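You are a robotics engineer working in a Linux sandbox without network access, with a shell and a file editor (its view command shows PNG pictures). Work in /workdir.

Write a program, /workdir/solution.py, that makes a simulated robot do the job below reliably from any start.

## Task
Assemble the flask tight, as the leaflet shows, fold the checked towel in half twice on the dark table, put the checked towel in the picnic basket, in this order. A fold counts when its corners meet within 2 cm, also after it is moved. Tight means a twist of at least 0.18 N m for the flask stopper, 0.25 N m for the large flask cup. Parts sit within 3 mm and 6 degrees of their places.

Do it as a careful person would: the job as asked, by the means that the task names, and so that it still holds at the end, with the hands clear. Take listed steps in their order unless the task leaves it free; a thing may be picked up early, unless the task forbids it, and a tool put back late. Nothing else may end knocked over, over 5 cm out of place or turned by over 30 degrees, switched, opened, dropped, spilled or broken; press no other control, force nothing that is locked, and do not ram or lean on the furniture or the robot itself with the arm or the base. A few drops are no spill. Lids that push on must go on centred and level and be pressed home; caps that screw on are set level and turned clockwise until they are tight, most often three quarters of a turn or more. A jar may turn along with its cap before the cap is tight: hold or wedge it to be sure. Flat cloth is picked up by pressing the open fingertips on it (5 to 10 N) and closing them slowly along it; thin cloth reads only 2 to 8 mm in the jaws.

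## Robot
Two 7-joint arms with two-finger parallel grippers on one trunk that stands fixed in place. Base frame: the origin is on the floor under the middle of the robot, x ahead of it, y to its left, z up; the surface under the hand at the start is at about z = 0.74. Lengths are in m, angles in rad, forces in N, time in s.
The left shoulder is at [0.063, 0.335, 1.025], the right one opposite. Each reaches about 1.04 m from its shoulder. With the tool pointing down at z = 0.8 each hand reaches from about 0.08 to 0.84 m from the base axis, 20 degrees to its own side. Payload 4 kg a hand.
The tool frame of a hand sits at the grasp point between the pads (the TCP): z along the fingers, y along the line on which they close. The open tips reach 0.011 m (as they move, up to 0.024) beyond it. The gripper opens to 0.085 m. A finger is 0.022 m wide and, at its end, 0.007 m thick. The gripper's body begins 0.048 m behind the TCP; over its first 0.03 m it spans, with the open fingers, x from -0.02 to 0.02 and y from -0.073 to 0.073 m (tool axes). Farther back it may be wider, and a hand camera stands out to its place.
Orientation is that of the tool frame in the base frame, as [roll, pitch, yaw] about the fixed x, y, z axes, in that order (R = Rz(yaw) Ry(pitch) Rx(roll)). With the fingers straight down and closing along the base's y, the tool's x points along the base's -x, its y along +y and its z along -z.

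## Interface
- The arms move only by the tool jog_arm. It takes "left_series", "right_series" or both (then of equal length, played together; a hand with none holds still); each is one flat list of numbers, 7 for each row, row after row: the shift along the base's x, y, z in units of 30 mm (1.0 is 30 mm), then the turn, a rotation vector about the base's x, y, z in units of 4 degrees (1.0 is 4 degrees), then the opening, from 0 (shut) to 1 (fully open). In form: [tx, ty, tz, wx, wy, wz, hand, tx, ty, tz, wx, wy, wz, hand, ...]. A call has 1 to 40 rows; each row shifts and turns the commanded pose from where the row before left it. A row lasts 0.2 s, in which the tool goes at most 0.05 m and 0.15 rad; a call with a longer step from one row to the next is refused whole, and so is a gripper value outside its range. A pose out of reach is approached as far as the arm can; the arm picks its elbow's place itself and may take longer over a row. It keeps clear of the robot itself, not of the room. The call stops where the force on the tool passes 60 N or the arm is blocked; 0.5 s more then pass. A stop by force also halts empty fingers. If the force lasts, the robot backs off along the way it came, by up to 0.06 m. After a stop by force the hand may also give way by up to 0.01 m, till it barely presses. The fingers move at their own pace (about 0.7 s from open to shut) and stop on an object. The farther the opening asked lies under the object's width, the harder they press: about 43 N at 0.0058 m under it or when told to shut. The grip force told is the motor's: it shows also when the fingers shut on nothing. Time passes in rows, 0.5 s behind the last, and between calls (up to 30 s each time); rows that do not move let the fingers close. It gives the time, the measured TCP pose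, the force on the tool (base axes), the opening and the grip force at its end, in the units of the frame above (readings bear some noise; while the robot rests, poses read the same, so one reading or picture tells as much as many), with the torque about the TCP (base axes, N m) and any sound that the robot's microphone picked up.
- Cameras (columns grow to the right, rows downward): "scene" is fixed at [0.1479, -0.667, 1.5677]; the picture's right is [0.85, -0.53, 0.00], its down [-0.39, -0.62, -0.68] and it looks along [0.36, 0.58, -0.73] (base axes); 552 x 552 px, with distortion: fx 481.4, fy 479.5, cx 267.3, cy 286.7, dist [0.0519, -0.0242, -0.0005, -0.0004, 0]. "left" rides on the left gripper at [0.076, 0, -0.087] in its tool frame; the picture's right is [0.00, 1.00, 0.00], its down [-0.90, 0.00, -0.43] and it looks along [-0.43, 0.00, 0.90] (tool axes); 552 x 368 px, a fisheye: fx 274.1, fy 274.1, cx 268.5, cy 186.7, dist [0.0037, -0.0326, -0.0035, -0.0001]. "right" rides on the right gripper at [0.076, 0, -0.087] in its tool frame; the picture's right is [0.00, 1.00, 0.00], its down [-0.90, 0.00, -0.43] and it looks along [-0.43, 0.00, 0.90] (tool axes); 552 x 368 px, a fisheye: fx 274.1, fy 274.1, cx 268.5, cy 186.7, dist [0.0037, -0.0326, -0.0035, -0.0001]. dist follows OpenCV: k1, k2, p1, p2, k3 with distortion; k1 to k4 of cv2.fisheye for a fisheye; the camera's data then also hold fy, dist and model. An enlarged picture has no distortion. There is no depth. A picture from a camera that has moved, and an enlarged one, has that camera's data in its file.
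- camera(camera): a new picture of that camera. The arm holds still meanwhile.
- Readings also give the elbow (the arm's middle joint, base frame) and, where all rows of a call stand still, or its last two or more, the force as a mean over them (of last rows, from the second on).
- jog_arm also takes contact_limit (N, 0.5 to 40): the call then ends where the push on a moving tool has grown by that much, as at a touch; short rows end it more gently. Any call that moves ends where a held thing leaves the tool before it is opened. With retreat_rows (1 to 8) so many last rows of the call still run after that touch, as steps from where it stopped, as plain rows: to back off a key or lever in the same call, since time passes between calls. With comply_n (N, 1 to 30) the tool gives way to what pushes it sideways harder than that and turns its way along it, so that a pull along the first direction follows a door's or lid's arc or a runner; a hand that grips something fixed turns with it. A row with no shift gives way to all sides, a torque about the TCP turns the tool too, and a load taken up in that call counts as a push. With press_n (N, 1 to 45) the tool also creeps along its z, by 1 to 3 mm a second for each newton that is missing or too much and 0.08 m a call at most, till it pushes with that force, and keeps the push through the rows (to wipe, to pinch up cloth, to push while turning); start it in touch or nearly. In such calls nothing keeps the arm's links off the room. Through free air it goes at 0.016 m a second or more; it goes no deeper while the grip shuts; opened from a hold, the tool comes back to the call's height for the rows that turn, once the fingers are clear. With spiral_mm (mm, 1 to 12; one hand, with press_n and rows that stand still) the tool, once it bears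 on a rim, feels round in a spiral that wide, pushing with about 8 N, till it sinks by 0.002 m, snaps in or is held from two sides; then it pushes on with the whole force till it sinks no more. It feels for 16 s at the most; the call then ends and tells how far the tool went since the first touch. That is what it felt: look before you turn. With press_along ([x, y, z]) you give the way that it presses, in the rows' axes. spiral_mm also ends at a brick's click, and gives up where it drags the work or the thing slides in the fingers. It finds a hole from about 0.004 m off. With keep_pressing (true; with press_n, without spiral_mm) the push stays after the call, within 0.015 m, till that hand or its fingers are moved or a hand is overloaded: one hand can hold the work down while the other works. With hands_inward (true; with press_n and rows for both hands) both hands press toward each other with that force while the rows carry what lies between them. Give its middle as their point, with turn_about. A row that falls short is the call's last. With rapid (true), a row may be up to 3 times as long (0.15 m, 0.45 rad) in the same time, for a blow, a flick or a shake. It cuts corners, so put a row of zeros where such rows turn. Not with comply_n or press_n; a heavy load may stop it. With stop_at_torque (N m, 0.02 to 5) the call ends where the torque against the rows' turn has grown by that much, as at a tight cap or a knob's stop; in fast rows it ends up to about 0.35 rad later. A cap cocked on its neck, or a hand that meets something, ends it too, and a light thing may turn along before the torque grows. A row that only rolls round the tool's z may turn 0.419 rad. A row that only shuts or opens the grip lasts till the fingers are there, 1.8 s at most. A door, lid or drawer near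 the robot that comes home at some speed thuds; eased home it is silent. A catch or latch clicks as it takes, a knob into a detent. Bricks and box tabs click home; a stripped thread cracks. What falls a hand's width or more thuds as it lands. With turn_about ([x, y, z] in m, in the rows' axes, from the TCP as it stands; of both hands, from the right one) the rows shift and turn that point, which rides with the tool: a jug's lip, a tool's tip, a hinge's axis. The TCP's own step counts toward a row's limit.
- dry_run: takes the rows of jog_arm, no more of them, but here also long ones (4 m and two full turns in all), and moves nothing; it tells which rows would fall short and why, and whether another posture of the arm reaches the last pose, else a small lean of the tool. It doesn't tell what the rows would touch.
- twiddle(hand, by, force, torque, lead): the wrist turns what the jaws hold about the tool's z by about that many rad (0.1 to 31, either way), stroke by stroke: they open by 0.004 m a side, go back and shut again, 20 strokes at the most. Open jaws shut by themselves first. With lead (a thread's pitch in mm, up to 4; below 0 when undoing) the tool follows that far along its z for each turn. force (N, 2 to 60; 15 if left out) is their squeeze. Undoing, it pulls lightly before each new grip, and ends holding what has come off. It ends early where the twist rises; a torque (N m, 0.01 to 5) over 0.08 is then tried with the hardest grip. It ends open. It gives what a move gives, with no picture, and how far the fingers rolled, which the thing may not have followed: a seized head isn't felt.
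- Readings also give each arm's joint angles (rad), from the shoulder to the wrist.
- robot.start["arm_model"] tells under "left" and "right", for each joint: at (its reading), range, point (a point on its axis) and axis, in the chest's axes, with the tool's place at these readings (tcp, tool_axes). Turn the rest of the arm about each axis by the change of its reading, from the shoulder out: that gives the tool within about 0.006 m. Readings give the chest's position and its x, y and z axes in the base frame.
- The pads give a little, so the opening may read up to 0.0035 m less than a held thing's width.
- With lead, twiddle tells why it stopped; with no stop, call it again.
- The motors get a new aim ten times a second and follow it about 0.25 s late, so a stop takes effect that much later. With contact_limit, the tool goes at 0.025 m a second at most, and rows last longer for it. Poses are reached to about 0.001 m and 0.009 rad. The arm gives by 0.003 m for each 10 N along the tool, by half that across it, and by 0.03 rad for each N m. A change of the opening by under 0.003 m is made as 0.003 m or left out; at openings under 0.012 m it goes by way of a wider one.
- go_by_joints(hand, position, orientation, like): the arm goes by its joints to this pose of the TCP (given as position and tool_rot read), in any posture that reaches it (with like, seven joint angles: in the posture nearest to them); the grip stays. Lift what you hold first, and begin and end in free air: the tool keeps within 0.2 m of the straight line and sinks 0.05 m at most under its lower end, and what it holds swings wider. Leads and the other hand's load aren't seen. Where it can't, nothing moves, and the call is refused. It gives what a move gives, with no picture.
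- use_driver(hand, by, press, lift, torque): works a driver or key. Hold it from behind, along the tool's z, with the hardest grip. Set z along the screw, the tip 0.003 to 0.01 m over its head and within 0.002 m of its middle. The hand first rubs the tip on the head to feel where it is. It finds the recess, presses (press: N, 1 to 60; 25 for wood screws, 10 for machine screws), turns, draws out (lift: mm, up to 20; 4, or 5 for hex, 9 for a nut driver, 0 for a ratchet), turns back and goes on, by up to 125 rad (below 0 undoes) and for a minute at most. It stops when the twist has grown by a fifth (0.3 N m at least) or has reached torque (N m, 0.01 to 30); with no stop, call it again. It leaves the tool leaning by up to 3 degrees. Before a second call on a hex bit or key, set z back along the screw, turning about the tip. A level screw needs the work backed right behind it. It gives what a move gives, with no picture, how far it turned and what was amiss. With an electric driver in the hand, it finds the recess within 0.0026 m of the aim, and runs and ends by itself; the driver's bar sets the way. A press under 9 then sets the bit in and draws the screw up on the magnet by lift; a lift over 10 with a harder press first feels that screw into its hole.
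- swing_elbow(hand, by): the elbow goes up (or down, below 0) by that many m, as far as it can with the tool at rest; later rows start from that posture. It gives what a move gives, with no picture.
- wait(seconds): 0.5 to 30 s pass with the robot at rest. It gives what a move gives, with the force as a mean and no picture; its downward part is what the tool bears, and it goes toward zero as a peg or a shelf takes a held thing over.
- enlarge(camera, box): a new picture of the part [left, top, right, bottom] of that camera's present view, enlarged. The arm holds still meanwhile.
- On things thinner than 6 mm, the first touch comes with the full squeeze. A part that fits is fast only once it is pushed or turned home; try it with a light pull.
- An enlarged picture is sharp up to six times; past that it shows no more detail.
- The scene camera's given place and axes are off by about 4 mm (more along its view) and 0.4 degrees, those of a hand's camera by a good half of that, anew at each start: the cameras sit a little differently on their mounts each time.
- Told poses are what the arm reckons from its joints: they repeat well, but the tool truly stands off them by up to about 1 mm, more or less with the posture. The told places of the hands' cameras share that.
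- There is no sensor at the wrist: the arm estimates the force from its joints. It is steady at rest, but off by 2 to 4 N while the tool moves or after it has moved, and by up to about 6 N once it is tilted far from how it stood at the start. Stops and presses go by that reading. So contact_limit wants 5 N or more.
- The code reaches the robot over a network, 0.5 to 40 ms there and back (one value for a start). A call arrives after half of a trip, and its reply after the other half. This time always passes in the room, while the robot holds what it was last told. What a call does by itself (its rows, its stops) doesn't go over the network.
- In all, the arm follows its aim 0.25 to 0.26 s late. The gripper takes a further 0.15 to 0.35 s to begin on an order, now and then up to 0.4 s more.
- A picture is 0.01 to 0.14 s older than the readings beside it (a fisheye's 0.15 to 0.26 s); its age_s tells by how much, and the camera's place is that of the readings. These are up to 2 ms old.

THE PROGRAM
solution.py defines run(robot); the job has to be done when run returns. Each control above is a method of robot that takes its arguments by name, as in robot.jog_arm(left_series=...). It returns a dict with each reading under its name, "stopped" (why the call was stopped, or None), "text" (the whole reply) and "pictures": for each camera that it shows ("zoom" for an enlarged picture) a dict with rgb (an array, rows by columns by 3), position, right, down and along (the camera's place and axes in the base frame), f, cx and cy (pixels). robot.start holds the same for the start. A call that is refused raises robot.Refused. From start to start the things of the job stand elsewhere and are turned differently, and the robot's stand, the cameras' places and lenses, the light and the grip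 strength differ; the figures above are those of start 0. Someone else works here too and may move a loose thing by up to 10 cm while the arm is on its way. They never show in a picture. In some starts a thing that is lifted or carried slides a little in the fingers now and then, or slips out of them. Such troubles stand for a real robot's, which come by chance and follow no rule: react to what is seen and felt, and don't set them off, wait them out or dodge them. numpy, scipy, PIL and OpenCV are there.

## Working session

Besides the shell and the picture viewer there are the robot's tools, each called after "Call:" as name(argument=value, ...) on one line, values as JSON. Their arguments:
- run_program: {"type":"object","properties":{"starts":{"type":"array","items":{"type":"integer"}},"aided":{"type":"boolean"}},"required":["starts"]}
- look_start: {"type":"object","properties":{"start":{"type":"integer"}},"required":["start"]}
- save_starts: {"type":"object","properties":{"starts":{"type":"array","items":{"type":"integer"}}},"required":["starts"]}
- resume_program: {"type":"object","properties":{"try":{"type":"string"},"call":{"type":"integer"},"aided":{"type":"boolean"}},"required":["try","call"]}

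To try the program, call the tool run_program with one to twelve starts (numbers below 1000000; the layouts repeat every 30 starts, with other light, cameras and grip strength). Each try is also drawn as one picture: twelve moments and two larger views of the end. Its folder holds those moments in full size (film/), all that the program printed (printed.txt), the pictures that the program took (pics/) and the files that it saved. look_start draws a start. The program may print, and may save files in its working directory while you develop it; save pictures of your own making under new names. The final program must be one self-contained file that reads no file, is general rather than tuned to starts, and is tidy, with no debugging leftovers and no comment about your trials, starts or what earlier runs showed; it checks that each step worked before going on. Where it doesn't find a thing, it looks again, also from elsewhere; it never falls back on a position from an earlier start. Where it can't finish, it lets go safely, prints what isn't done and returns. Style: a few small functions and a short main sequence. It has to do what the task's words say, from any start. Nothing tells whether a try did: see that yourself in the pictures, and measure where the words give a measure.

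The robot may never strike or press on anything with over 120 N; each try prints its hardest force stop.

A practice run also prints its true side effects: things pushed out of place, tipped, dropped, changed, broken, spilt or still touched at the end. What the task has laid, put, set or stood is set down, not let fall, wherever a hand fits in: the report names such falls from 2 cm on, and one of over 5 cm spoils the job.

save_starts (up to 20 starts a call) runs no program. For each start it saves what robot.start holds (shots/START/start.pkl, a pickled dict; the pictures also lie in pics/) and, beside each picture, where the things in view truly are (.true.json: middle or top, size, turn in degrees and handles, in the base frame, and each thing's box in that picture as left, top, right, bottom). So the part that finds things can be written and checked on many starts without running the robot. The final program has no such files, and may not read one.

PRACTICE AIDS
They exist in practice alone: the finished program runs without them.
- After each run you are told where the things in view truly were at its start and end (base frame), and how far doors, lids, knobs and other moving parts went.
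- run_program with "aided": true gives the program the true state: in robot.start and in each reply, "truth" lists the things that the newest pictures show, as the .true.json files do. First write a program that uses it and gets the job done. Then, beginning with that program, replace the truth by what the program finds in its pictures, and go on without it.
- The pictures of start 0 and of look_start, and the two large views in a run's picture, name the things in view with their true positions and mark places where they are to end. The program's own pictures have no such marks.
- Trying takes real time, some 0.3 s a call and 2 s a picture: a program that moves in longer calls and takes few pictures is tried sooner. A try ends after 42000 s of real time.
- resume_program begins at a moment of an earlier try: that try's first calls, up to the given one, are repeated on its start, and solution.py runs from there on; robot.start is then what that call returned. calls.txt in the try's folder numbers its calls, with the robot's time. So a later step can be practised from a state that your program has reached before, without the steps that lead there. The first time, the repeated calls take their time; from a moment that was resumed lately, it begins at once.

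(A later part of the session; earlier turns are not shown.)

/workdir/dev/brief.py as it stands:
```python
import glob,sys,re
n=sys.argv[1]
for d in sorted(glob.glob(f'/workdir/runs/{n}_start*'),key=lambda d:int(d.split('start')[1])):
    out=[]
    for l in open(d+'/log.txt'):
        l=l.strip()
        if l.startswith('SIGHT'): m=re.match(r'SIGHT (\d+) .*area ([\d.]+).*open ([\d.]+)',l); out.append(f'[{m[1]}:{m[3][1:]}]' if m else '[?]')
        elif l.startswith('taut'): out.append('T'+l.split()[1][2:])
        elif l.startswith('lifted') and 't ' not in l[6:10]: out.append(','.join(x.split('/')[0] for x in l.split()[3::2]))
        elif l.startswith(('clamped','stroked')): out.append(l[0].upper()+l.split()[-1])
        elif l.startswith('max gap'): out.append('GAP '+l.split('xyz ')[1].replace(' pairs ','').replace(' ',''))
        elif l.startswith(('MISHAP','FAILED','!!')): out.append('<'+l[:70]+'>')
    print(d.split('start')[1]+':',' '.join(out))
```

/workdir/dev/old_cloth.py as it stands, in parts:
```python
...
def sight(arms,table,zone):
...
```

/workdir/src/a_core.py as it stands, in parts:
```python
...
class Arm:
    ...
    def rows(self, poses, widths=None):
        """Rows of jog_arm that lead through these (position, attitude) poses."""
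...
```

Call:
run_program(starts=[1,5,10,13,16,17,18,21,22,28,29,3], aided=true)

```text
start 1: the program ran to its end; ended at 632 s after 281 calls; force stops 0; side effects: flask strainer on the floor; flask seal on the floor; flask small cup on the floor; picture: runs/054_start1/film.png
truly, at the start (base frame, m): tea flask middle [0.44, 0.211, 0.821], turned 138.0 degrees; cork sleeve middle [0.559, 0.097, 0.77], turned 79.0 degrees; grip band middle [0.665, 0.183, 0.749], turned 174.0 degrees; shoulder ring middle [0.39, 0.114, 0.745], turned 108.0 degrees; leaf infuser middle [0.386, -0.065, 0.765], turned -173.0 degrees; stopper seal middle [0.5, -0.141, 0.746], turned 47.0 degrees; small flask cup middle [0.373, -0.194, 0.764], turned -40.0 degrees; flask stopper middle [0.64, -0.054, 0.751], turned 54.0 degrees; large flask cup middle [0.544, -0.048, 0.771], turned 141.0 degrees; checked towel middle [0.413, -0.38, 0.762], its own corners [[0.421, -0.325, 0.741], [0.503, -0.482, 0.748], [0.432, -0.397, 0.789], [0.371, -0.274, 0.741]], 27% lying open; dark table top [0.53, 0.16, 0.74], turned -90.0 degrees; picnic basket top [0.5, -0.69, 0.745], turned -90.0 degrees; flask leaflet middle [0.714, -0.353, 0.883], turned -89.0 degrees; picnic basket middle [0.5, -0.69, 0.767], turned -90.0 degrees
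truly, at the end (base frame, m): tea flask middle [0.73, 0.239, 0.821], turned 9.0 degrees; cork sleeve middle [0.71, 0.07, 0.77], turned 27.0 degrees; grip band middle [0.665, 0.183, 0.749], turned 174.0 degrees; shoulder ring middle [0.739, 0.139, 0.745], turned -3.0 degrees; small flask cup middle [0.221, -0.177, 0.022], turned 44.0 degrees; flask stopper middle [0.17, -0.059, 0.057], turned 176.0 degrees; large flask cup middle [0.67, 0.009, 0.771], turned -151.0 degrees; checked towel middle [0.483, -0.008, 0.742], its own corners [[0.594, 0.15, 0.753], [0.586, -0.222, 0.748], [0.332, -0.221, 0.748], [0.337, 0.154, 0.745]], 83% lying open; dark table top [0.53, 0.16, 0.74], turned -90.0 degrees; picnic basket top [0.5, -0.69, 0.745], turned -90.0 degrees; red airlock middle [0.58, 0.293, 0.778], turned -90.0 degrees; flask leaflet middle [0.714, -0.353, 0.883], turned -89.0 degrees; blue airlock middle [0.58, 0.355, 0.778], turned -90.0 degrees; drying block middle [0.58, 0.355, 0.753], turned -90.0 degrees; airlock bell middle [0.46, 0.35, 0.755], turned -90.0 degrees; yellow airlock middle [0.58, 0.417, 0.778], turned -90.0 degrees

start 5: the program ran to its end; ended at 637 s after 311 calls; force stops 0; side effects: none; picture: runs/054_start5/film.png
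truly, at the start (base frame, m): tea flask middle [0.534, 0.405, 0.821], turned -8.0 degrees; cork sleeve middle [0.585, 0.504, 0.77], turned -12.0 degrees; grip band middle [0.622, 0.143, 0.749], turned 65.0 degrees; shoulder ring middle [0.427, 0.197, 0.745], turned 148.0 degrees; leaf infuser middle [0.373, 0.299, 0.765], turned -19.0 degrees; stopper seal middle [0.422, 0.514, 0.746], turned -91.0 degrees; small flask cup middle [0.521, 0.198, 0.764], turned 144.0 degrees; flask stopper middle [0.553, 0.302, 0.751], turned 146.0 degrees; large flask cup middle [0.665, 0.379, 0.771], turned 161.0 degrees; checked towel middle [0.468, -0.068, 0.761], its own corners [[0.465, -0.03, 0.741], [0.571, -0.124, 0.749], [0.481, -0.083, 0.791], [0.399, 0.047, 0.741]], 25% lying open; dark table top [0.58, 0.51, 0.74], turned -90.0 degrees; picnic basket top [0.579, -0.356, 0.745], turned -95.0 degrees; flask leaflet middle [0.765, 0.006, 0.883], turned -91.0 degrees
truly, at the end (base frame, m): tea flask middle [0.714, 0.496, 0.821], turned 2.0 degrees; cork sleeve middle [0.585, 0.504, 0.77], turned -12.0 degrees; grip band middle [0.67, 0.43, 0.749], turned 134.0 degrees; shoulder ring middle [0.63, 0.569, 0.745], turned -127.0 degrees; leaf infuser middle [0.76, 0.359, 0.765], turned -89.0 degrees; stopper seal middle [0.422, 0.514, 0.746], turned -91.0 degrees; small flask cup middle [0.76, 0.29, 0.764], turned -121.0 degrees; flask stopper middle [0.76, 0.428, 0.752], turned 95.0 degrees; large flask cup middle [0.72, 0.579, 0.771], turned -140.0 degrees; checked towel middle [0.57, -0.358, 0.751], its own corners [[0.672, -0.307, 0.746], [0.663, -0.287, 0.746], [0.681, -0.288, 0.749], [0.666, -0.303, 0.746]], 26% lying open; dark table top [0.58, 0.51, 0.74], turned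 -90.0 degrees; picnic basket top [0.579, -0.356, 0.745], turned -95.0 degrees; picnic basket middle [0.579, -0.356, 0.767], turned -95.0 degrees; yellow vented lid middle [0.415, 0.69, 0.75], turned -90.0 degrees; red airlock middle [0.63, 0.643, 0.778], turned -90.0 degrees; airlock bell middle [0.51, 0.7, 0.755], turned -90.0 degrees

start 10: the program ran to its end; ended at 560 s after 249 calls; force stops 0; side effects: none; picture: runs/054_start10/film.png
truly, at the start (base frame, m): tea flask middle [0.381, 0.576, 0.821], turned -138.0 degrees; cork sleeve middle [0.571, 0.578, 0.77], turned -44.0 degrees; grip band middle [0.655, 0.423, 0.749], turned 121.0 degrees; shoulder ring middle [0.45, 0.469, 0.745], turned -96.0 degrees; leaf infuser middle [0.7, 0.544, 0.765], turned -175.0 degrees; stopper seal middle [0.468, 0.6, 0.746], turned 11.0 degrees; small flask cup middle [0.573, 0.494, 0.764], turned 87.0 degrees; flask stopper middle [0.57, 0.21, 0.751], turned 7.0 degrees; large flask cup middle [0.375, 0.381, 0.771], turned 101.0 degrees; checked towel middle [0.473, 0.101, 0.763], its own corners [[0.474, 0.151, 0.741], [0.536, 0.076, 0.778], [0.483, 0.091, 0.795], [0.385, 0.195, 0.741]], 24% lying open; dark table top [0.58, 0.61, 0.74], turned -90.0 degrees; picnic basket top [0.609, -0.241, 0.745], turned -87.0 degrees; flask leaflet middle [0.704, 0.102, 0.883], turned -92.0 degrees
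truly, at the end (base frame, m): tea flask middle [0.381, 0.576, 0.821], turned -138.0 degrees; cork sleeve middle [0.571, 0.578, 0.77], turned -44.0 degrees; grip band middle [0.77, 0.389, 0.749], turned -119.0 degrees; shoulder ring middle [0.711, 0.619, 0.745], turned -71.0 degrees; leaf infuser middle [0.7, 0.544, 0.765], turned -175.0 degrees; stopper seal middle [0.468, 0.6, 0.746], turned 11.0 degrees; small flask cup middle [0.751, 0.489, 0.764], turned -33.0 degrees; flask stopper middle [0.71, 0.43, 0.752], turned 179.0 degrees; large flask cup middle [0.671, 0.68, 0.771], turned 178.0 degrees; checked towel middle [0.482, 0.137, 0.742], its own corners [[0.563, 0.343, 0.745], [0.612, -0.051, 0.743], [0.323, -0.072, 0.741], [0.347, 0.362, 0.741]], 87% lying open; dark table top [0.58, 0.61, 0.74], turned -90.0 degrees; picnic basket top [0.61, -0.245, 0.745], turned -87.0 degrees; flask leaflet middle [0.704, 0.102, 0.883], turned -92.0 degrees; picnic basket middle [0.61, -0.245, 0.767], turned -87.0 degrees; red airlock middle [0.63, 0.743, 0.778], turned -90.0 degrees

start 13: the program ran to its end; ended at 449 s after 227 calls; force stops 0; side effects: none; picture: runs/054_start13/film.png
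truly, at the start (base frame, m): tea flask middle [0.696, 0.4, 0.821], turned -51.0 degrees; cork sleeve middle [0.457, 0.668, 0.77], turned 179.0 degrees; grip band middle [0.588, 0.185, 0.749], turned -87.0 degrees; shoulder ring middle [0.521, 0.494, 0.745], turned -107.0 degrees; leaf infuser middle [0.504, 0.412, 0.765], turned -176.0 degrees; stopper seal middle [0.426, 0.482, 0.746], turned -109.0 degrees; small flask cup middle [0.596, 0.276, 0.764], turned 167.0 degrees; flask stopper middle [0.417, 0.289, 0.751], turned -150.0 degrees; large flask cup middle [0.656, 0.536, 0.771], turned 46.0 degrees; checked towel middle [0.59, 0.006, 0.762], its own corners [[0.622, 0.047, 0.741], [0.637, -0.063, 0.777], [0.595, -0.035, 0.794], [0.53, 0.065, 0.741]], 27% lying open; dark table top [0.63, 0.56, 0.74], turned -90.0 degrees; picnic basket top [0.658, -0.281, 0.745], turned -84.0 degrees; flask leaflet middle [0.774, 0.119, 0.883], turned -93.0 degrees
truly, at the end (base frame, m): tea flask middle [0.681, 0.61, 0.821], turned -34.0 degrees; cork sleeve middle [0.457, 0.668, 0.77], turned 179.0 degrees; grip band middle [0.55, 0.51, 0.749], turned -53.0 degrees; shoulder ring middle [0.749, 0.51, 0.745], turned -132.0 degrees; leaf infuser middle [0.601, 0.639, 0.765], turned -73.0 degrees; stopper seal middle [0.76, 0.439, 0.746], turned -57.0 degrees; small flask cup middle [0.53, 0.64, 0.764], turned -106.0 degrees; flask stopper middle [0.59, 0.57, 0.752], turned -178.0 degrees; large flask cup middle [0.656, 0.536, 0.771], turned 46.0 degrees; checked towel middle [0.639, -0.292, 0.756], its own corners [[0.73, -0.237, 0.746], [0.742, -0.212, 0.746], [0.741, -0.206, 0.748], [0.564, -0.368, 0.746]], 25% lying open; dark table top [0.63, 0.56, 0.74],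 turned -90.0 degrees; picnic basket top [0.658, -0.281, 0.745], turned -84.0 degrees; yellow vented lid middle [0.465, 0.74, 0.75], turned -90.0 degrees

start 16: the program ran to its end; ended at 841 s after 389 calls; force stops 0; side effects: none; picture: runs/054_start16/film.png
truly, at the start (base frame, m): tea flask middle [0.568, 0.369, 0.821], turned -153.0 degrees; cork sleeve middle [0.55, 0.044, 0.77], turned 85.0 degrees; grip band middle [0.439, 0.459, 0.749], turned -89.0 degrees; shoulder ring middle [0.398, 0.36, 0.745], turned -64.0 degrees; leaf infuser middle [0.496, 0.267, 0.765], turned -171.0 degrees; stopper seal middle [0.671, 0.3, 0.746], turned 101.0 degrees; small flask cup middle [0.46, 0.058, 0.764], turned 155.0 degrees; flask stopper middle [0.37, 0.17, 0.751], turned 26.0 degrees; large flask cup middle [0.468, 0.173, 0.771], turned 143.0 degrees; checked towel middle [0.447, -0.24, 0.762], its own corners [[0.447, -0.212, 0.741], [0.523, -0.366, 0.741], [0.454, -0.258, 0.809], [0.38, -0.13, 0.741]], 27% lying open; dark table top [0.53, 0.36, 0.74], turned -90.0 degrees; picnic basket top [0.44, -0.484, 0.745], turned -92.0 degrees; flask leaflet middle [0.714, -0.165, 0.883], turned -90.0 degrees; picnic basket middle [0.44, -0.484, 0.767], turned -92.0 degrees
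truly, at the end (base frame, m): tea flask middle [0.731, 0.441, 0.821], turned -16.0 degrees; cork sleeve middle [0.61, 0.033, 0.77], turned 70.0 degrees; grip band middle [0.439, 0.459, 0.749], turned -89.0 degrees; shoulder ring middle [0.744, 0.365, 0.745], turned 152.0 degrees; leaf infuser middle [0.551, 0.371, 0.756], turned 59.0 degrees; stopper seal middle [0.671, 0.3, 0.746], turned 101.0 degrees; small flask cup middle [0.601, 0.104, 0.764], turned 176.0 degrees; flask stopper middle [0.365, 0.177, 0.752], turned 70.0 degrees; large flask cup middle [0.62, 0.159, 0.771], turned 67.0 degrees; checked towel middle [0.406, 0.028, 0.753], its own corners [[0.388, -0.025, 0.744], [0.457, 0.275, 0.745], [0.503, -0.001, 0.741], [0.368, -0.1, 0.741]], 41% lying open; dark table top [0.53, 0.36, 0.74], turned -90.0 degrees; picnic basket top [0.448, -0.486, 0.745], turned -91.0 degrees; picnic basket middle [0.448, -0.486, 0.767], turned -91.0 degrees; airlock bell middle [0.46, 0.55, 0.755], turned -90.0 degrees; red airlock middle [0.58, 0.493, 0.778], turned -90.0 degrees; yellow vented lid middle [0.365, 0.54, 0.75], turned -90.0 degrees

start 17: the program ran to its end; ended at 658 s after 298 calls; force stops 0; side effects: none; picture: runs/054_start17/film.png
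truly, at the start (base frame, m): tea flask middle [0.514, -0.006, 0.821], turned -78.0 degrees; cork sleeve middle [0.386, 0.451, 0.77], turned 150.0 degrees; grip band middle [0.595, 0.31, 0.749], turned -57.0 degrees; shoulder ring middle [0.531, 0.112, 0.745], turned 73.0 degrees; leaf infuser middle [0.687, 0.191, 0.765], turned -102.0 degrees; stopper seal middle [0.313, 0.267, 0.746], turned 115.0 degrees; small flask cup middle [0.537, 0.222, 0.764], turned 0.0 degrees; flask stopper middle [0.399, 0.183, 0.751], turned -17.0 degrees; large flask cup middle [0.458, 0.346, 0.771], turned 149.0 degrees; checked towel middle [0.487, -0.207, 0.764], its own corners [[0.494, -0.179, 0.741], [0.558, -0.321, 0.745], [0.483, -0.218, 0.814], [0.444, -0.081, 0.741]], 26% lying open; dark table top [0.53, 0.36, 0.74], turned -90.0 degrees; picnic basket top [0.441, -0.488, 0.745], turned -86.0 degrees; flask leaflet middle [0.713, -0.164, 0.883], turned -89.0 degrees; picnic basket middle [0.441, -0.488, 0.767], turned -86.0 degrees
truly, at the end (base frame, m): tea flask middle [0.738, 0.282, 0.821], turned 161.0 degrees; cork sleeve middle [0.386, 0.451, 0.77], turned 150.0 degrees; grip band middle [0.736, 0.35, 0.749], turned 72.0 degrees; shoulder ring middle [0.661, 0.26, 0.745], turned -21.0 degrees; leaf infuser middle [0.687, 0.191, 0.765], turned -102.0 degrees; stopper seal middle [0.671, 0.411, 0.746], turned -175.0 degrees; small flask cup middle [0.739, 0.139, 0.764], turned -154.0 degrees; flask stopper middle [0.669, 0.331, 0.752], turned 155.0 degrees; large flask cup middle [0.739, 0.42, 0.771], turned -83.0 degrees; checked towel middle [0.487, 0.013, 0.742], its own corners [[0.334, 0.232, 0.741], [0.349, -0.206, 0.742], [0.584, -0.191, 0.748], [0.617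, 0.216, 0.763]], 87% lying open; dark table top [0.53, 0.36, 0.74], turned -90.0 degrees; picnic basket top [0.441, -0.488, 0.745], turned -86.0 degrees; flask leaflet middle [0.713, -0.164, 0.883], turned -89.0 degrees; red airlock middle [0.58, 0.493, 0.778], turned -90.0 degrees; picnic basket middle [0.441, -0.488, 0.767], turned -86.0 degrees; blue airlock middle [0.58, 0.555, 0.778], turned -90.0 degrees

start 18: the program ran to its end; ended at 729 s after 346 calls; force stops 0; side effects: flask strainer on the floor; flask seal on the floor; flask large cup on the floor; picture: runs/054_start18/film.png
truly, at the start (base frame, m): tea flask middle [0.555, 0.114, 0.821], turned 180.0 degrees; cork sleeve middle [0.698, 0.335, 0.77], turned -180.0 degrees; grip band middle [0.491, 0.338, 0.749], turned 86.0 degrees; shoulder ring middle [0.68, 0.235, 0.745], turned 165.0 degrees; leaf infuser middle [0.579, 0.235, 0.765], turned -169.0 degrees; stopper seal middle [0.416, 0.083, 0.746], turned -172.0 degrees; small flask cup middle [0.405, 0.301, 0.764], turned -164.0 degrees; flask stopper middle [0.673, 0.085, 0.751], turned -81.0 degrees; large flask cup middle [0.444, 0.015, 0.771], turned -79.0 degrees; checked towel middle [0.521, -0.234, 0.761], its own corners [[0.55, -0.176, 0.741], [0.569, -0.349, 0.755], [0.521, -0.259, 0.781], [0.485, -0.125, 0.741]], 24% lying open; dark table top [0.58, 0.31, 0.74], turned -90.0 degrees; picnic basket top [0.543, -0.528, 0.745], turned -80.0 degrees; flask leaflet middle [0.743, -0.175, 0.883], turned -91.0 degrees
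truly, at the end (base frame, m): tea flask middle [0.74, 0.279, 0.821], turned 154.0 degrees; cork sleeve middle [0.788, 0.208, 0.77], turned -59.0 degrees; grip band middle [0.77, 0.389, 0.749], turned 129.0 degrees; shoulder ring middle [0.79, -0.421, 0.745], turned -145.0 degrees; leaf infuser middle [0.488, 0.303, 0.016], turned -66.0 degrees; small flask cup middle [0.74, 0.158, 0.764], turned 67.0 degrees; flask stopper middle [0.72, 0.089, 0.752], turned -90.0 degrees; checked towel middle [0.466, 0.068, 0.755], its own corners [[0.469, -0.051, 0.741], [0.456, -0.044, 0.77], [0.542, 0.157, 0.756], [0.423, -0.006, 0.769]], 25% lying open; dark table top [0.58, 0.31, 0.74], turned -90.0 degrees; picnic basket top [0.543, -0.528, 0.745], turned -80.0 degrees; yellow vented lid middle [0.415, 0.49, 0.75], turned -90.0 degrees; airlock bell middle [0.51, 0.5, 0.755], turned -90.0 degrees; red vented lid middle [0.415, 0.565, 0.75], turned -90.0 degrees; airlock bell middle [0.51, 0.57, 0.755], turned -90.0 degrees; picnic basket middle [0.543, -0.528, 0.767], turned -80.0 degrees; blue airlock middle [0.63, 0.505, 0.778], turned -90.0 degrees
the towel did not follow both hands; trying again

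start 21: the program ran to its end; ended at 645 s after 298 calls; force stops 0; side effects: flask seal on the floor; flask small cup on the floor; flask large cup on the floor; picnic towel is still touched; picture: runs/054_start21/film.png
truly, at the start (base frame, m): tea flask middle [0.706, -0.241, 0.821], turned 68.0 degrees; cork sleeve middle [0.659, -0.045, 0.77], turned 108.0 degrees; grip band middle [0.606, -0.37, 0.749], turned 127.0 degrees; shoulder ring middle [0.545, -0.215, 0.745], turned -152.0 degrees; leaf infuser middle [0.581, 0.064, 0.765], turned -137.0 degrees; stopper seal middle [0.597, -0.137, 0.746], turned -46.0 degrees; small flask cup middle [0.422, 0.036, 0.764], turned -177.0 degrees; flask stopper middle [0.462, -0.341, 0.751], turned 5.0 degrees; large flask cup middle [0.491, -0.037, 0.771], turned 13.0 degrees; checked towel middle [0.465, -0.547, 0.763], its own corners [[0.482, -0.486, 0.741], [0.564, -0.601, 0.792], [0.47, -0.572, 0.803], [0.427, -0.438, 0.741]], 25% lying open; dark table top [0.58, 0.01, 0.74], turned -90.0 degrees; picnic basket top [0.528, -0.856, 0.745], turned -90.0 degrees; flask leaflet middle [0.759, -0.511, 0.883], turned -90.0 degrees; red airlock middle [0.63, 0.143, 0.778], turned -90.0 degrees
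truly, at the end (base frame, m): tea flask middle [0.791, 0.087, 0.821], turned 95.0 degrees; cork sleeve middle [0.751, 0.013, 0.77], turned 143.0 degrees; grip band middle [0.79, -0.12, 0.749], turned 119.0 degrees; shoulder ring middle [0.711, -0.05, 0.745], turned -84.0 degrees; leaf infuser middle [0.719, 0.089, 0.765], turned -162.0 degrees; stopper seal middle [0.299, -0.171, 0.006], turned 55.0 degrees; flask stopper middle [0.79, -0.051, 0.752], turned 22.0 degrees; checked towel middle [0.521, -0.174, 0.746], its own corners [[0.359, -0.383, 0.741], [0.383, 0.05, 0.741], [0.645, 0.034, 0.76], [0.617, -0.388, 0.812]], 89% lying open; dark table top [0.58, 0.01, 0.74], turned -90.0 degrees; picnic basket top [0.528, -0.856, 0.745], turned -90.0 degrees; red airlock middle [0.63, 0.143, 0.778], turned -90.0 degrees; flask leaflet middle [0.759, -0.511, 0.883], turned -90.0 degrees; blue airlock middle [0.63, 0.205, 0.778], turned -90.0 degrees; drying block middle [0.63, 0.205, 0.753], turned -90.0 degrees; airlock bell middle [0.51, 0.2, 0.755], turned -90.0 degrees; yellow airlock middle [0.63, 0.267, 0.778], turned -90.0 degrees
the fingers did not get the towel; trying again

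start 22: the program ran to its end; ended at 623 s after 303 calls; force stops 0; side effects: flask body on the floor; flask sleeve on the floor; flask collar on the floor; flask strainer on the floor; flask stopper on the floor; flask large cup on the floor; picture: runs/054_start22/film.png
truly, at the start (base frame, m): tea flask middle [0.511, 0.04, 0.821], turned 51.0 degrees; cork sleeve middle [0.673, 0.335, 0.77], turned 95.0 degrees; grip band middle [0.848, 0.136, 0.749], turned 159.0 degrees; shoulder ring middle [0.672, 0.21, 0.745], turned 57.0 degrees; leaf infuser middle [0.518, 0.306, 0.765], turned -73.0 degrees; stopper seal middle [0.467, 0.226, 0.746], turned -147.0 degrees; small flask cup middle [0.776, 0.05, 0.764], turned -139.0 degrees; flask stopper middle [0.558, 0.214, 0.751], turned -28.0 degrees; large flask cup middle [0.675, 0.041, 0.771], turned -152.0 degrees; checked towel middle [0.601, -0.244, 0.762], its own corners [[0.595, -0.181, 0.741], [0.718, -0.317, 0.741], [0.614, -0.255, 0.797], [0.53, -0.156, 0.741]], 25% lying open; dark table top [0.68, 0.31, 0.74], turned -90.0 degrees; picnic basket top [0.592, -0.452, 0.745], turned -95.0 degrees; picnic basket middle [0.592, -0.452, 0.767], turned -95.0 degrees
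truly, at the end (base frame, m): tea flask middle [0.491, 0.075, 0.029], turned 110.0 degrees; grip band middle [0.848, 0.136, 0.749], turned 159.0 degrees; small flask cup middle [0.891, 0.37, 0.764], turned -87.0 degrees; large flask cup middle [0.32, 0.002, 0.031], turned 0.0 degrees; checked towel middle [0.58, -0.442, 0.751], its own corners [[0.674, -0.411, 0.747], [0.691, -0.383, 0.746], [0.692, -0.378, 0.746], [0.681, -0.406, 0.746]], 26% lying open; dark table top [0.68, 0.31, 0.74], turned -90.0 degrees; picnic basket top [0.592, -0.452, 0.745], turned -95.0 degrees; yellow vented lid middle [0.515, 0.49, 0.75], turned -90.0 degrees; red vented lid middle [0.515, 0.565, 0.75], turned -90.0 degrees; picnic basket middle [0.592, -0.452, 0.767], turned -95.0 degrees; airlock bell middle [0.61, 0.5, 0.755], turned -90.0 degrees; blue vented lid middle [0.515, 0.64, 0.75], turned -90.0 degrees; airlock bell middle [0.61, 0.57, 0.755], turned -90.0 degrees; airlock bell middle [0.61, 0.64, 0.755], turned -90.0 degrees

start 28: the program ran to its end; ended at 722 s after 343 calls; force stops 0; side effects: flask band on the floor; flask strainer on the floor; flask stopper on the floor; picture: runs/054_start28/film.png
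truly, at the start (base frame, m): tea flask middle [0.448, 0.072, 0.821], turned 151.0 degrees; cork sleeve middle [0.508, 0.412, 0.77], turned 4.0 degrees; grip band middle [0.629, -0.074, 0.749], turned 112.0 degrees; shoulder ring middle [0.67, 0.099, 0.745], turned 2.0 degrees; leaf infuser middle [0.575, 0.201, 0.765], turned 7.0 degrees; stopper seal middle [0.671, 0.318, 0.746], turned 19.0 degrees; small flask cup middle [0.434, 0.208, 0.764], turned 115.0 degrees; flask stopper middle [0.53, 0.103, 0.751], turned 58.0 degrees; large flask cup middle [0.385, 0.358, 0.771], turned -26.0 degrees; checked towel middle [0.476, -0.269, 0.761], its own corners [[0.486, -0.219, 0.741], [0.554, -0.373, 0.749], [0.485, -0.288, 0.79], [0.438, -0.16, 0.741]], 25% lying open; dark table top [0.58, 0.31, 0.74], turned -90.0 degrees; picnic basket top [0.541, -0.544, 0.745], turned -100.0 degrees; red airlock middle [0.63, 0.443, 0.778], turned -90.0 degrees; airlock bell middle [0.51, 0.5, 0.755], turned -90.0 degrees; yellow vented lid middle [0.415, 0.49, 0.75], turned -90.0 degrees; blue airlock middle [0.63, 0.505, 0.778], turned -90.0 degrees
truly, at the end (base frame, m): tea flask middle [0.742, 0.379, 0.821], turned -123.0 degrees; cork sleeve middle [0.508, 0.412, 0.77], turned 4.0 degrees; grip band middle [0.273, -0.002, 0.009], turned -65.0 degrees; shoulder ring middle [0.73, 0.09, 0.745], turned 62.0 degrees; stopper seal middle [0.761, 0.23, 0.746], turned 88.0 degrees; small flask cup middle [0.74, 0.162, 0.764], turned 81.0 degrees; flask stopper middle [0.295, 0.145, 0.018], turned -30.0 degrees; large flask cup middle [0.76, 0.302, 0.771], turned -137.0 degrees; checked towel middle [0.587, 0.001, 0.744], its own corners [[0.643, -0.255, 0.759], [0.475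, 0.106, 0.741], [0.606, 0.269, 0.741], [0.413, -0.112, 0.741]], 57% lying open; dark table top [0.58, 0.31, 0.74], turned -90.0 degrees; picnic basket top [0.541, -0.544, 0.745], turned -100.0 degrees; flask leaflet middle [0.766, -0.175, 0.883], turned -89.0 degrees; red airlock middle [0.63, 0.443, 0.778], turned -90.0 degrees; blue airlock middle [0.63, 0.505, 0.778], turned -90.0 degrees; drying block middle [0.63, 0.505, 0.753], turned -90.0 degrees; airlock bell middle [0.51, 0.5, 0.755], turned -90.0 degrees

start 29: the program ran to its end; ended at 716 s after 366 calls; force stops 1, the hardest at 68 N; side effects: none; picture: runs/054_start29/film.png
truly, at the start (base frame, m): tea flask middle [0.539, -0.053, 0.821], turned -166.0 degrees; cork sleeve middle [0.582, 0.069, 0.77], turned -106.0 degrees; grip band middle [0.282, 0.222, 0.749], turned 81.0 degrees; shoulder ring middle [0.572, 0.21, 0.745], turned -8.0 degrees; leaf infuser middle [0.48, 0.101, 0.765], turned 62.0 degrees; stopper seal middle [0.489, -0.178, 0.746], turned 41.0 degrees; small flask cup middle [0.339, -0.15, 0.764], turned 10.0 degrees; flask stopper middle [0.653, 0.144, 0.751], turned -77.0 degrees; large flask cup middle [0.403, 0.09, 0.771], turned 106.0 degrees; checked towel middle [0.39, -0.349, 0.763], its own corners [[0.41, -0.282, 0.741], [0.461, -0.457, 0.741], [0.375, -0.369, 0.815], [0.358, -0.236, 0.741]], 26% lying open; dark table top [0.48, 0.21, 0.74], turned -90.0 degrees; picnic basket top [0.426, -0.602, 0.745], turned -90.0 degrees; flask leaflet middle [0.664, -0.315, 0.883], turned -90.0 degrees; picnic basket middle [0.426, -0.602, 0.767], turned -90.0 degrees
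truly, at the end (base frame, m): tea flask middle [0.266, 0.367, 0.767], turned 90.0 degrees; cork sleeve middle [0.611, 0.043, 0.77], turned -112.0 degrees; grip band middle [0.292, 0.144, 0.749], turned 126.0 degrees; shoulder ring middle [0.628, 0.212, 0.745], turned 4.0 degrees; leaf infuser middle [0.577, 0.075, 0.765], turned -25.0 degrees; stopper seal middle [0.497, -0.198, 0.746], turned 65.0 degrees; small flask cup middle [0.577, -0.119, 0.764], turned 18.0 degrees; flask stopper middle [0.653, 0.144, 0.751], turned -77.0 degrees; large flask cup middle [0.6, 0.116, 0.767], turned -26.0 degrees; checked towel middle [0.46, 0.008, 0.745], its own corners [[0.506, -0.183, 0.756], [0.529, 0.217, 0.756], [0.308, 0.211, 0.741], [0.339, -0.216, 0.741]], 74% lying open; dark table top [0.48, 0.21, 0.74], turned -90.0 degrees; picnic basket top [0.426, -0.602, 0.745], turned -90.0 degrees; red airlock middle [0.53, 0.343, 0.778], turned -90.0 degrees; flask leaflet middle [0.668, -0.316, 0.883], turned -91.0 degrees; blue airlock middle [0.53, 0.405, 0.778], turned -90.0 degrees; drying block middle [0.53, 0.405, 0.753], turned -90.0 degrees

start 3: the program ran to its end; ended at 334 s after 158 calls; force stops 0; side effects: none; picture: runs/054_start3/film.png
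truly, at the start (base frame, m): tea flask middle [0.535, 0.273, 0.821], turned 65.0 degrees; cork sleeve middle [0.649, 0.305, 0.77], turned -178.0 degrees; grip band middle [0.628, 0.193, 0.749], turned 81.0 degrees; shoulder ring middle [0.503, 0.511, 0.745], turned -120.0 degrees; leaf infuser middle [0.59, 0.445, 0.765], turned 166.0 degrees; stopper seal middle [0.469, 0.398, 0.746], turned 34.0 degrees; small flask cup middle [0.37, 0.303, 0.764], turned 58.0 degrees; flask stopper middle [0.521, 0.116, 0.751], turned 111.0 degrees; large flask cup middle [0.665, 0.379, 0.771], turned -89.0 degrees; checked towel middle [0.439, -0.036, 0.764], its own corners [[0.468, 0.02, 0.741], [0.533, -0.089, 0.752], [0.464, -0.063, 0.797], [0.417, 0.072, 0.741]], 24% lying open; dark table top [0.53, 0.46, 0.74], turned -90.0 degrees; picnic basket top [0.468, -0.342, 0.745], turned -86.0 degrees; flask leaflet middle [0.714, -0.074, 0.883], turned -90.0 degrees; picnic basket middle [0.468, -0.342, 0.767], turned -86.0 degrees
truly, at the end (base frame, m): tea flask middle [0.72, 0.5, 0.821], turned -157.0 degrees; cork sleeve middle [0.75, 0.412, 0.77], turned 0.0 degrees; grip band middle [0.739, 0.27, 0.749], turned -142.0 degrees; shoulder ring middle [0.503, 0.511, 0.745], turned -120.0 degrees; leaf infuser middle [0.59, 0.445, 0.765], turned 166.0 degrees; stopper seal middle [0.44, 0.619, 0.746], turned -135.0 degrees; small flask cup middle [0.741, 0.34, 0.764], turned -161.0 degrees; flask stopper middle [0.641, 0.538, 0.752], turned -120.0 degrees; large flask cup middle [0.665, 0.379, 0.771], turned -89.0 degrees; checked towel middle [0.416, 0.041, 0.742], its own corners [[0.344, 0.258, 0.741], [0.347, -0.179, 0.741], [0.342, -0.179, 0.741], [0.345, 0.26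, 0.743]], 51% lying open; dark table top [0.53, 0.46, 0.74], turned -90.0 degrees; picnic basket top [0.468, -0.342, 0.745], turned -86.0 degrees; flask leaflet middle [0.714, -0.074, 0.883], turned -90.0 degrees; picnic basket middle [0.468, -0.342, 0.767], turned -86.0 degrees
```

```bash
cd /workdir; python3 dev/brief.py 054
```

```text
1: [?] 2.7,2.4 T248 [?] 2.7,2.4 T504 [?] <!! 278.9 stopped in row 7 (left hand): the held thing left the tool; t> 2.4,5.9 T357 [?] 10.8,3.5 T395 [?] 4.1,2.7 T361 [?] 2.7,2.4 T309 [?] 3.5,2.4 T419 [?] 3.5,2.4 T372 [?] 2.7,2.4 T375 [?] 3.2,10.5 T359 <FAILED the towel would not lie flat>
3: <!! 47.3 stopped in row 10 (left hand): the held thing left the tool; t> [0:.24] 2.1,3.6 T424 [1:.57] 2.9,2.3 T416 [2:.87] 10.4,2.3 T409 [3:.91] 2.3,2.3 [4:.51] GAP 439[3,5,437,439] <!! 334.2 stopped in row 8 (left hand): the arm was blocked (arm near t> <FAILED the hands were stopped on their way to the towel>
5: [0:.25] 7.9,3.1 T420 [1:.45] 2.9,8.4 T323 [2:.35] 2.4,4.3 T499 [3:.44] 4.3,6.0 T196 [4:.36] 2.4,3.6 T456 [5:.56] 2.4,2.9 T371 [6:.96] 2.4,2.4 T405 [7:.88] 2.4,2.4 [8:.51] GAP 438[12,10,435,431] 3.6 C5.3/29 [9:.26] GAP 19[3,11,13,18] S10.3/26 GAP 22[7,18,22,21]
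10: [0:.24] 3.5,9.9 T356 [1:.42] 2.6,2.9 T390 [2:.81] 2.6,3.5 T334 [3:.25] <!! 290.7 stopped in row 12 (right hand): the held thing left the tool;> 1.9,2.9 T331 [4:.3] 3.2,2.6 T400 [5:.52] 2.9,2.6 T486 [6:.48] 2.6,3.2 T385 [7:.84] 2.9,2.6 T348 [8:.87] 2.6,2.6 T409 [9:.86] 2.6,3.2 T386 <FAILED the towel would not lie flat>
13: [0:.27] 3.1,2.9 T314 [1:.42] 0.0,2.9 1.9 T411 [2:.65] 2.4,2.4 T416 [3:.9] 2.4,2.4 [4:.52] GAP 440[10,5,438,431] 3.6 C4.3/30 [5:.25] GAP 107[107,3,4,105] S9.6/29 <!! 443.5 None ['right hand out of reach, approached as far as the arm > GAP 240[211,6,28,240]
16: <!! 67.1 stopped in row 4 (left hand): the held thing left the tool; th> [0:.27] 4.4,2.3 T287 [1:.26] 3.9,2.9 T167 [2:.25] 2.9,3.6 T222 [3:.26] 2.1,2.9 T399 [4:.39] 2.3,2.3 T327 [5:.35] 11.7,2.3 T434 [6:.45] 2.1,2.3 T278 [7:.47] 3.1,2.9 T437 [8:.5] <!! 729.0 stopped in row 3 (left hand): the held thing left the tool; t> 30.4,3.6 T522 [9:.35] 2.3,0.0 1.6 T268 <FAILED the towel would not lie flat>
17: [0:.26] 3.8,2.1 T237 [1:.23] 2.8,3.8 T210 [2:.38] 2.8,2.4 T332 [3:.43] 2.8,2.4 T391 [4:.86] 2.4,2.4 T414 [5:.96] 2.8,2.4 T387 [6:.89] 2.4,2.4 T413 [7:.96] 3.2,2.8 T388 [8:.91] 2.4,2.4 T409 [9:.96] 3.5,3.2 T377 <FAILED the towel would not lie flat>
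18: [0:.24] 4.0,2.8 T288 [1:.29] 2.0,4.0 T252 [2:.38] 2.4,4.0 T505 <MISHAP the towel did not follow both hands> [3:.45] 3.2,2.8 T257 [4:.34] 3.6,2.4 T282 [5:.35] 3.6,2.4 T468 [6:.49] 2.4,2.4 T379 [7:.78] 2.4,2.4 T416 [8:.89] 3.2,3.2 T401 [9:.87] 2.0,4.0 T282 <FAILED the towel would not lie flat>
21: [?] 2.7 [?] 3.0,1.9 T354 [?] 2.3,2.3 T406 [?] 2.3,2.3 T390 [?] 2.3,9.9 T401 [?] 2.3,0.0 <!! 436.2 stopped in row 15 (right hand): the held thing left the tool;> 0.0 <!! 450.6 stopped in row 16 (right hand): the held thing left the tool;> 0.0 0.0 <MISHAP the fingers did not get the towel> [?] 2.3,2.3 T397 [?] 4.6,2.7 T394 [?] 2.3,2.3 T403 [?] 2.3,2.3 T393 <FAILED the towel would not lie flat>
22: [0:.25] 4.2,2.3 T203 <!! 184.1 None ['left hand out of reach, approached as far as the arm c> [1:.32] 3.0,3.0 T351 [2:.44] 2.3,2.3 T397 [3:.88] 2.3,2.3 T411 [4:.97] 2.3,2.3 T404 [5:.88] 2.7,3.0 T404 [6:.88] 2.7,1.9 T385 [7:.87] 2.3,1.9 [8:.51] GAP 438[2,7,436,437] 5.3 C4.9/38 [9:.27] GAP 34[3,4,31,34] S8.7/32 GAP 38[9,5,33,30]
28: [0:.25] 4.4,2.7 T313 [1:.32] 4.8,4.4 T240 [2:.23] 7.6,3.6 T228 [3:.25] 3.2,4.4 T244 [4:.23] 3.6,4.0 T214 [5:.47] 2.3,2.1 T276 [6:.51] 11.1,2.3 T337 [7:.25] 4.0,4.4 T302 [8:.29] 3.6,4.8 T403 [9:.53] 4.4,2.3 T475 <FAILED the towel would not lie flat>
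29: <!! 31.4 stopped in row 16 (left hand): the arm was blocked (forearm on> [0:.26] 2.7 [1:.23] 2.7,2.5 T421 [2:.42] <!! 311.9 stopped in row 3 (right hand): the held thing left the tool; > 2.7,0.0 <!! 313.0 stopped in row 2 (right hand): the force on the tool passed i> <!! 316.6 stopped in row 6 (right hand): the held thing left the tool; > <!! 319.1 stopped in row 1 (right hand): the held thing left the tool; > 35.2 T521 [3:.28] 10.0 [4:.2] 4.0 [5:.31] 2.0,4.7 T302 [6:.3] 3.5,5.5 T355 [?] 8.0,2.0 T351 [?] 2.7,2.7 T329 [?] 2.7,2.5 T358 <FAILED the towel would not lie flat>
```

```bash
cd /workdir && cat > dev/sights.py <<'PY'
import cv2,numpy as np,glob,sys,re
n=sys.argv[1]; rows=[]
for s in sys.argv[2:]:
    s,_,r=s.partition(':'); d=f'/workdir/runs/{n}_start{s}'; ims=[]
    fs=sorted(glob.glob(d+'/sight*.png'),key=lambda f:int(re.findall(r'sight(\d+)',f)[0]))
    if r: a,b=r.split('-'); fs=fs[int(a):int(b)+1]
    for f in fs:
        i=cv2.imread(f); cv2.putText(i,re.sub('.*start','',f).replace('sight','')[:-4],(2,12),0,0.45,(255,255,0),1); ims.append(i)
    rows+=ims
rows+=[rows[0]*0]*(-len(rows)%5)
cv2.imwrite('/tmp/m.png',np.vstack([np.hstack(rows[i:i+5]) for i in range(0,len(rows),5)]))
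PY
python3 dev/sights.py 054 17 22 10
```

```text
(no output)
```

View /tmp/m.png

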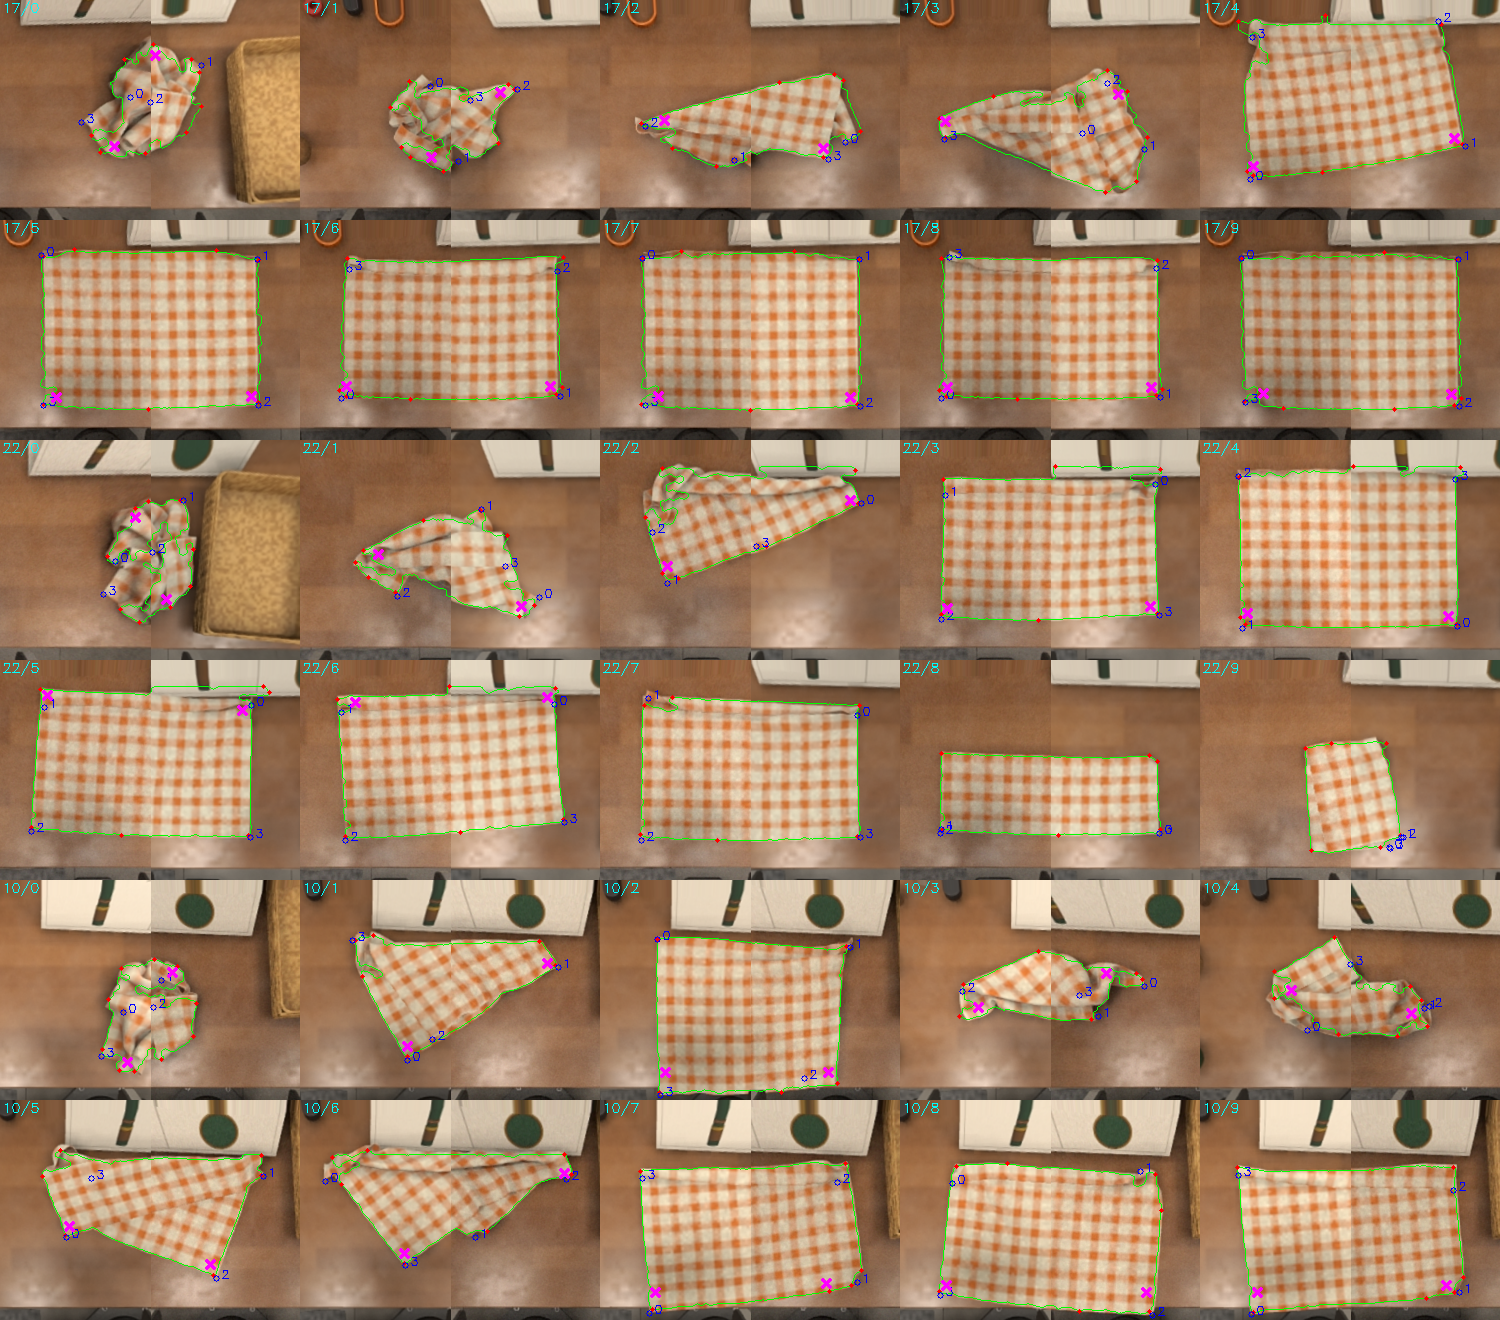

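```bash
cd /workdir && python3 dev/sights.py 054 28 18 5
```

```text
(no output)
```

View /tmp/m.png

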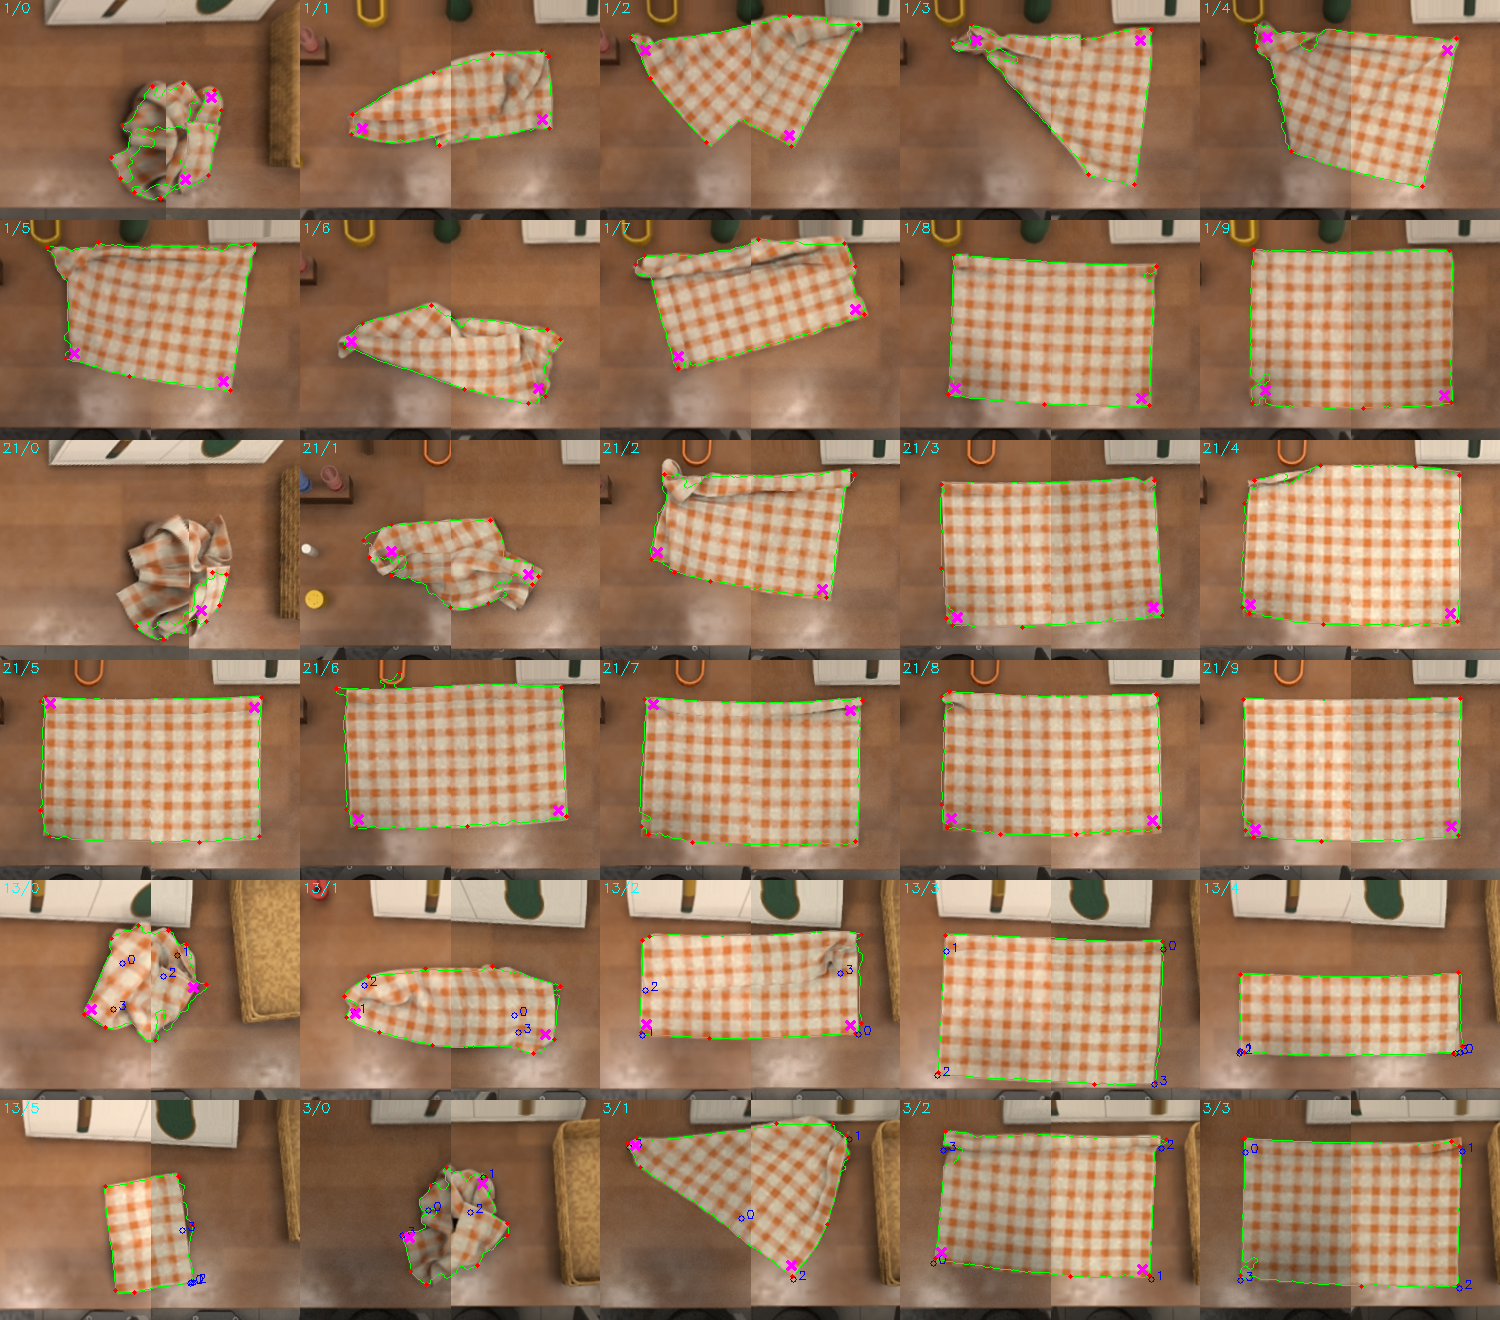

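```bash
cd /workdir && python3 dev/sights.py 054 1 21 13 3:0-3 && cp /tmp/m.png /tmp/m2.png
```

```text
(no output)
```

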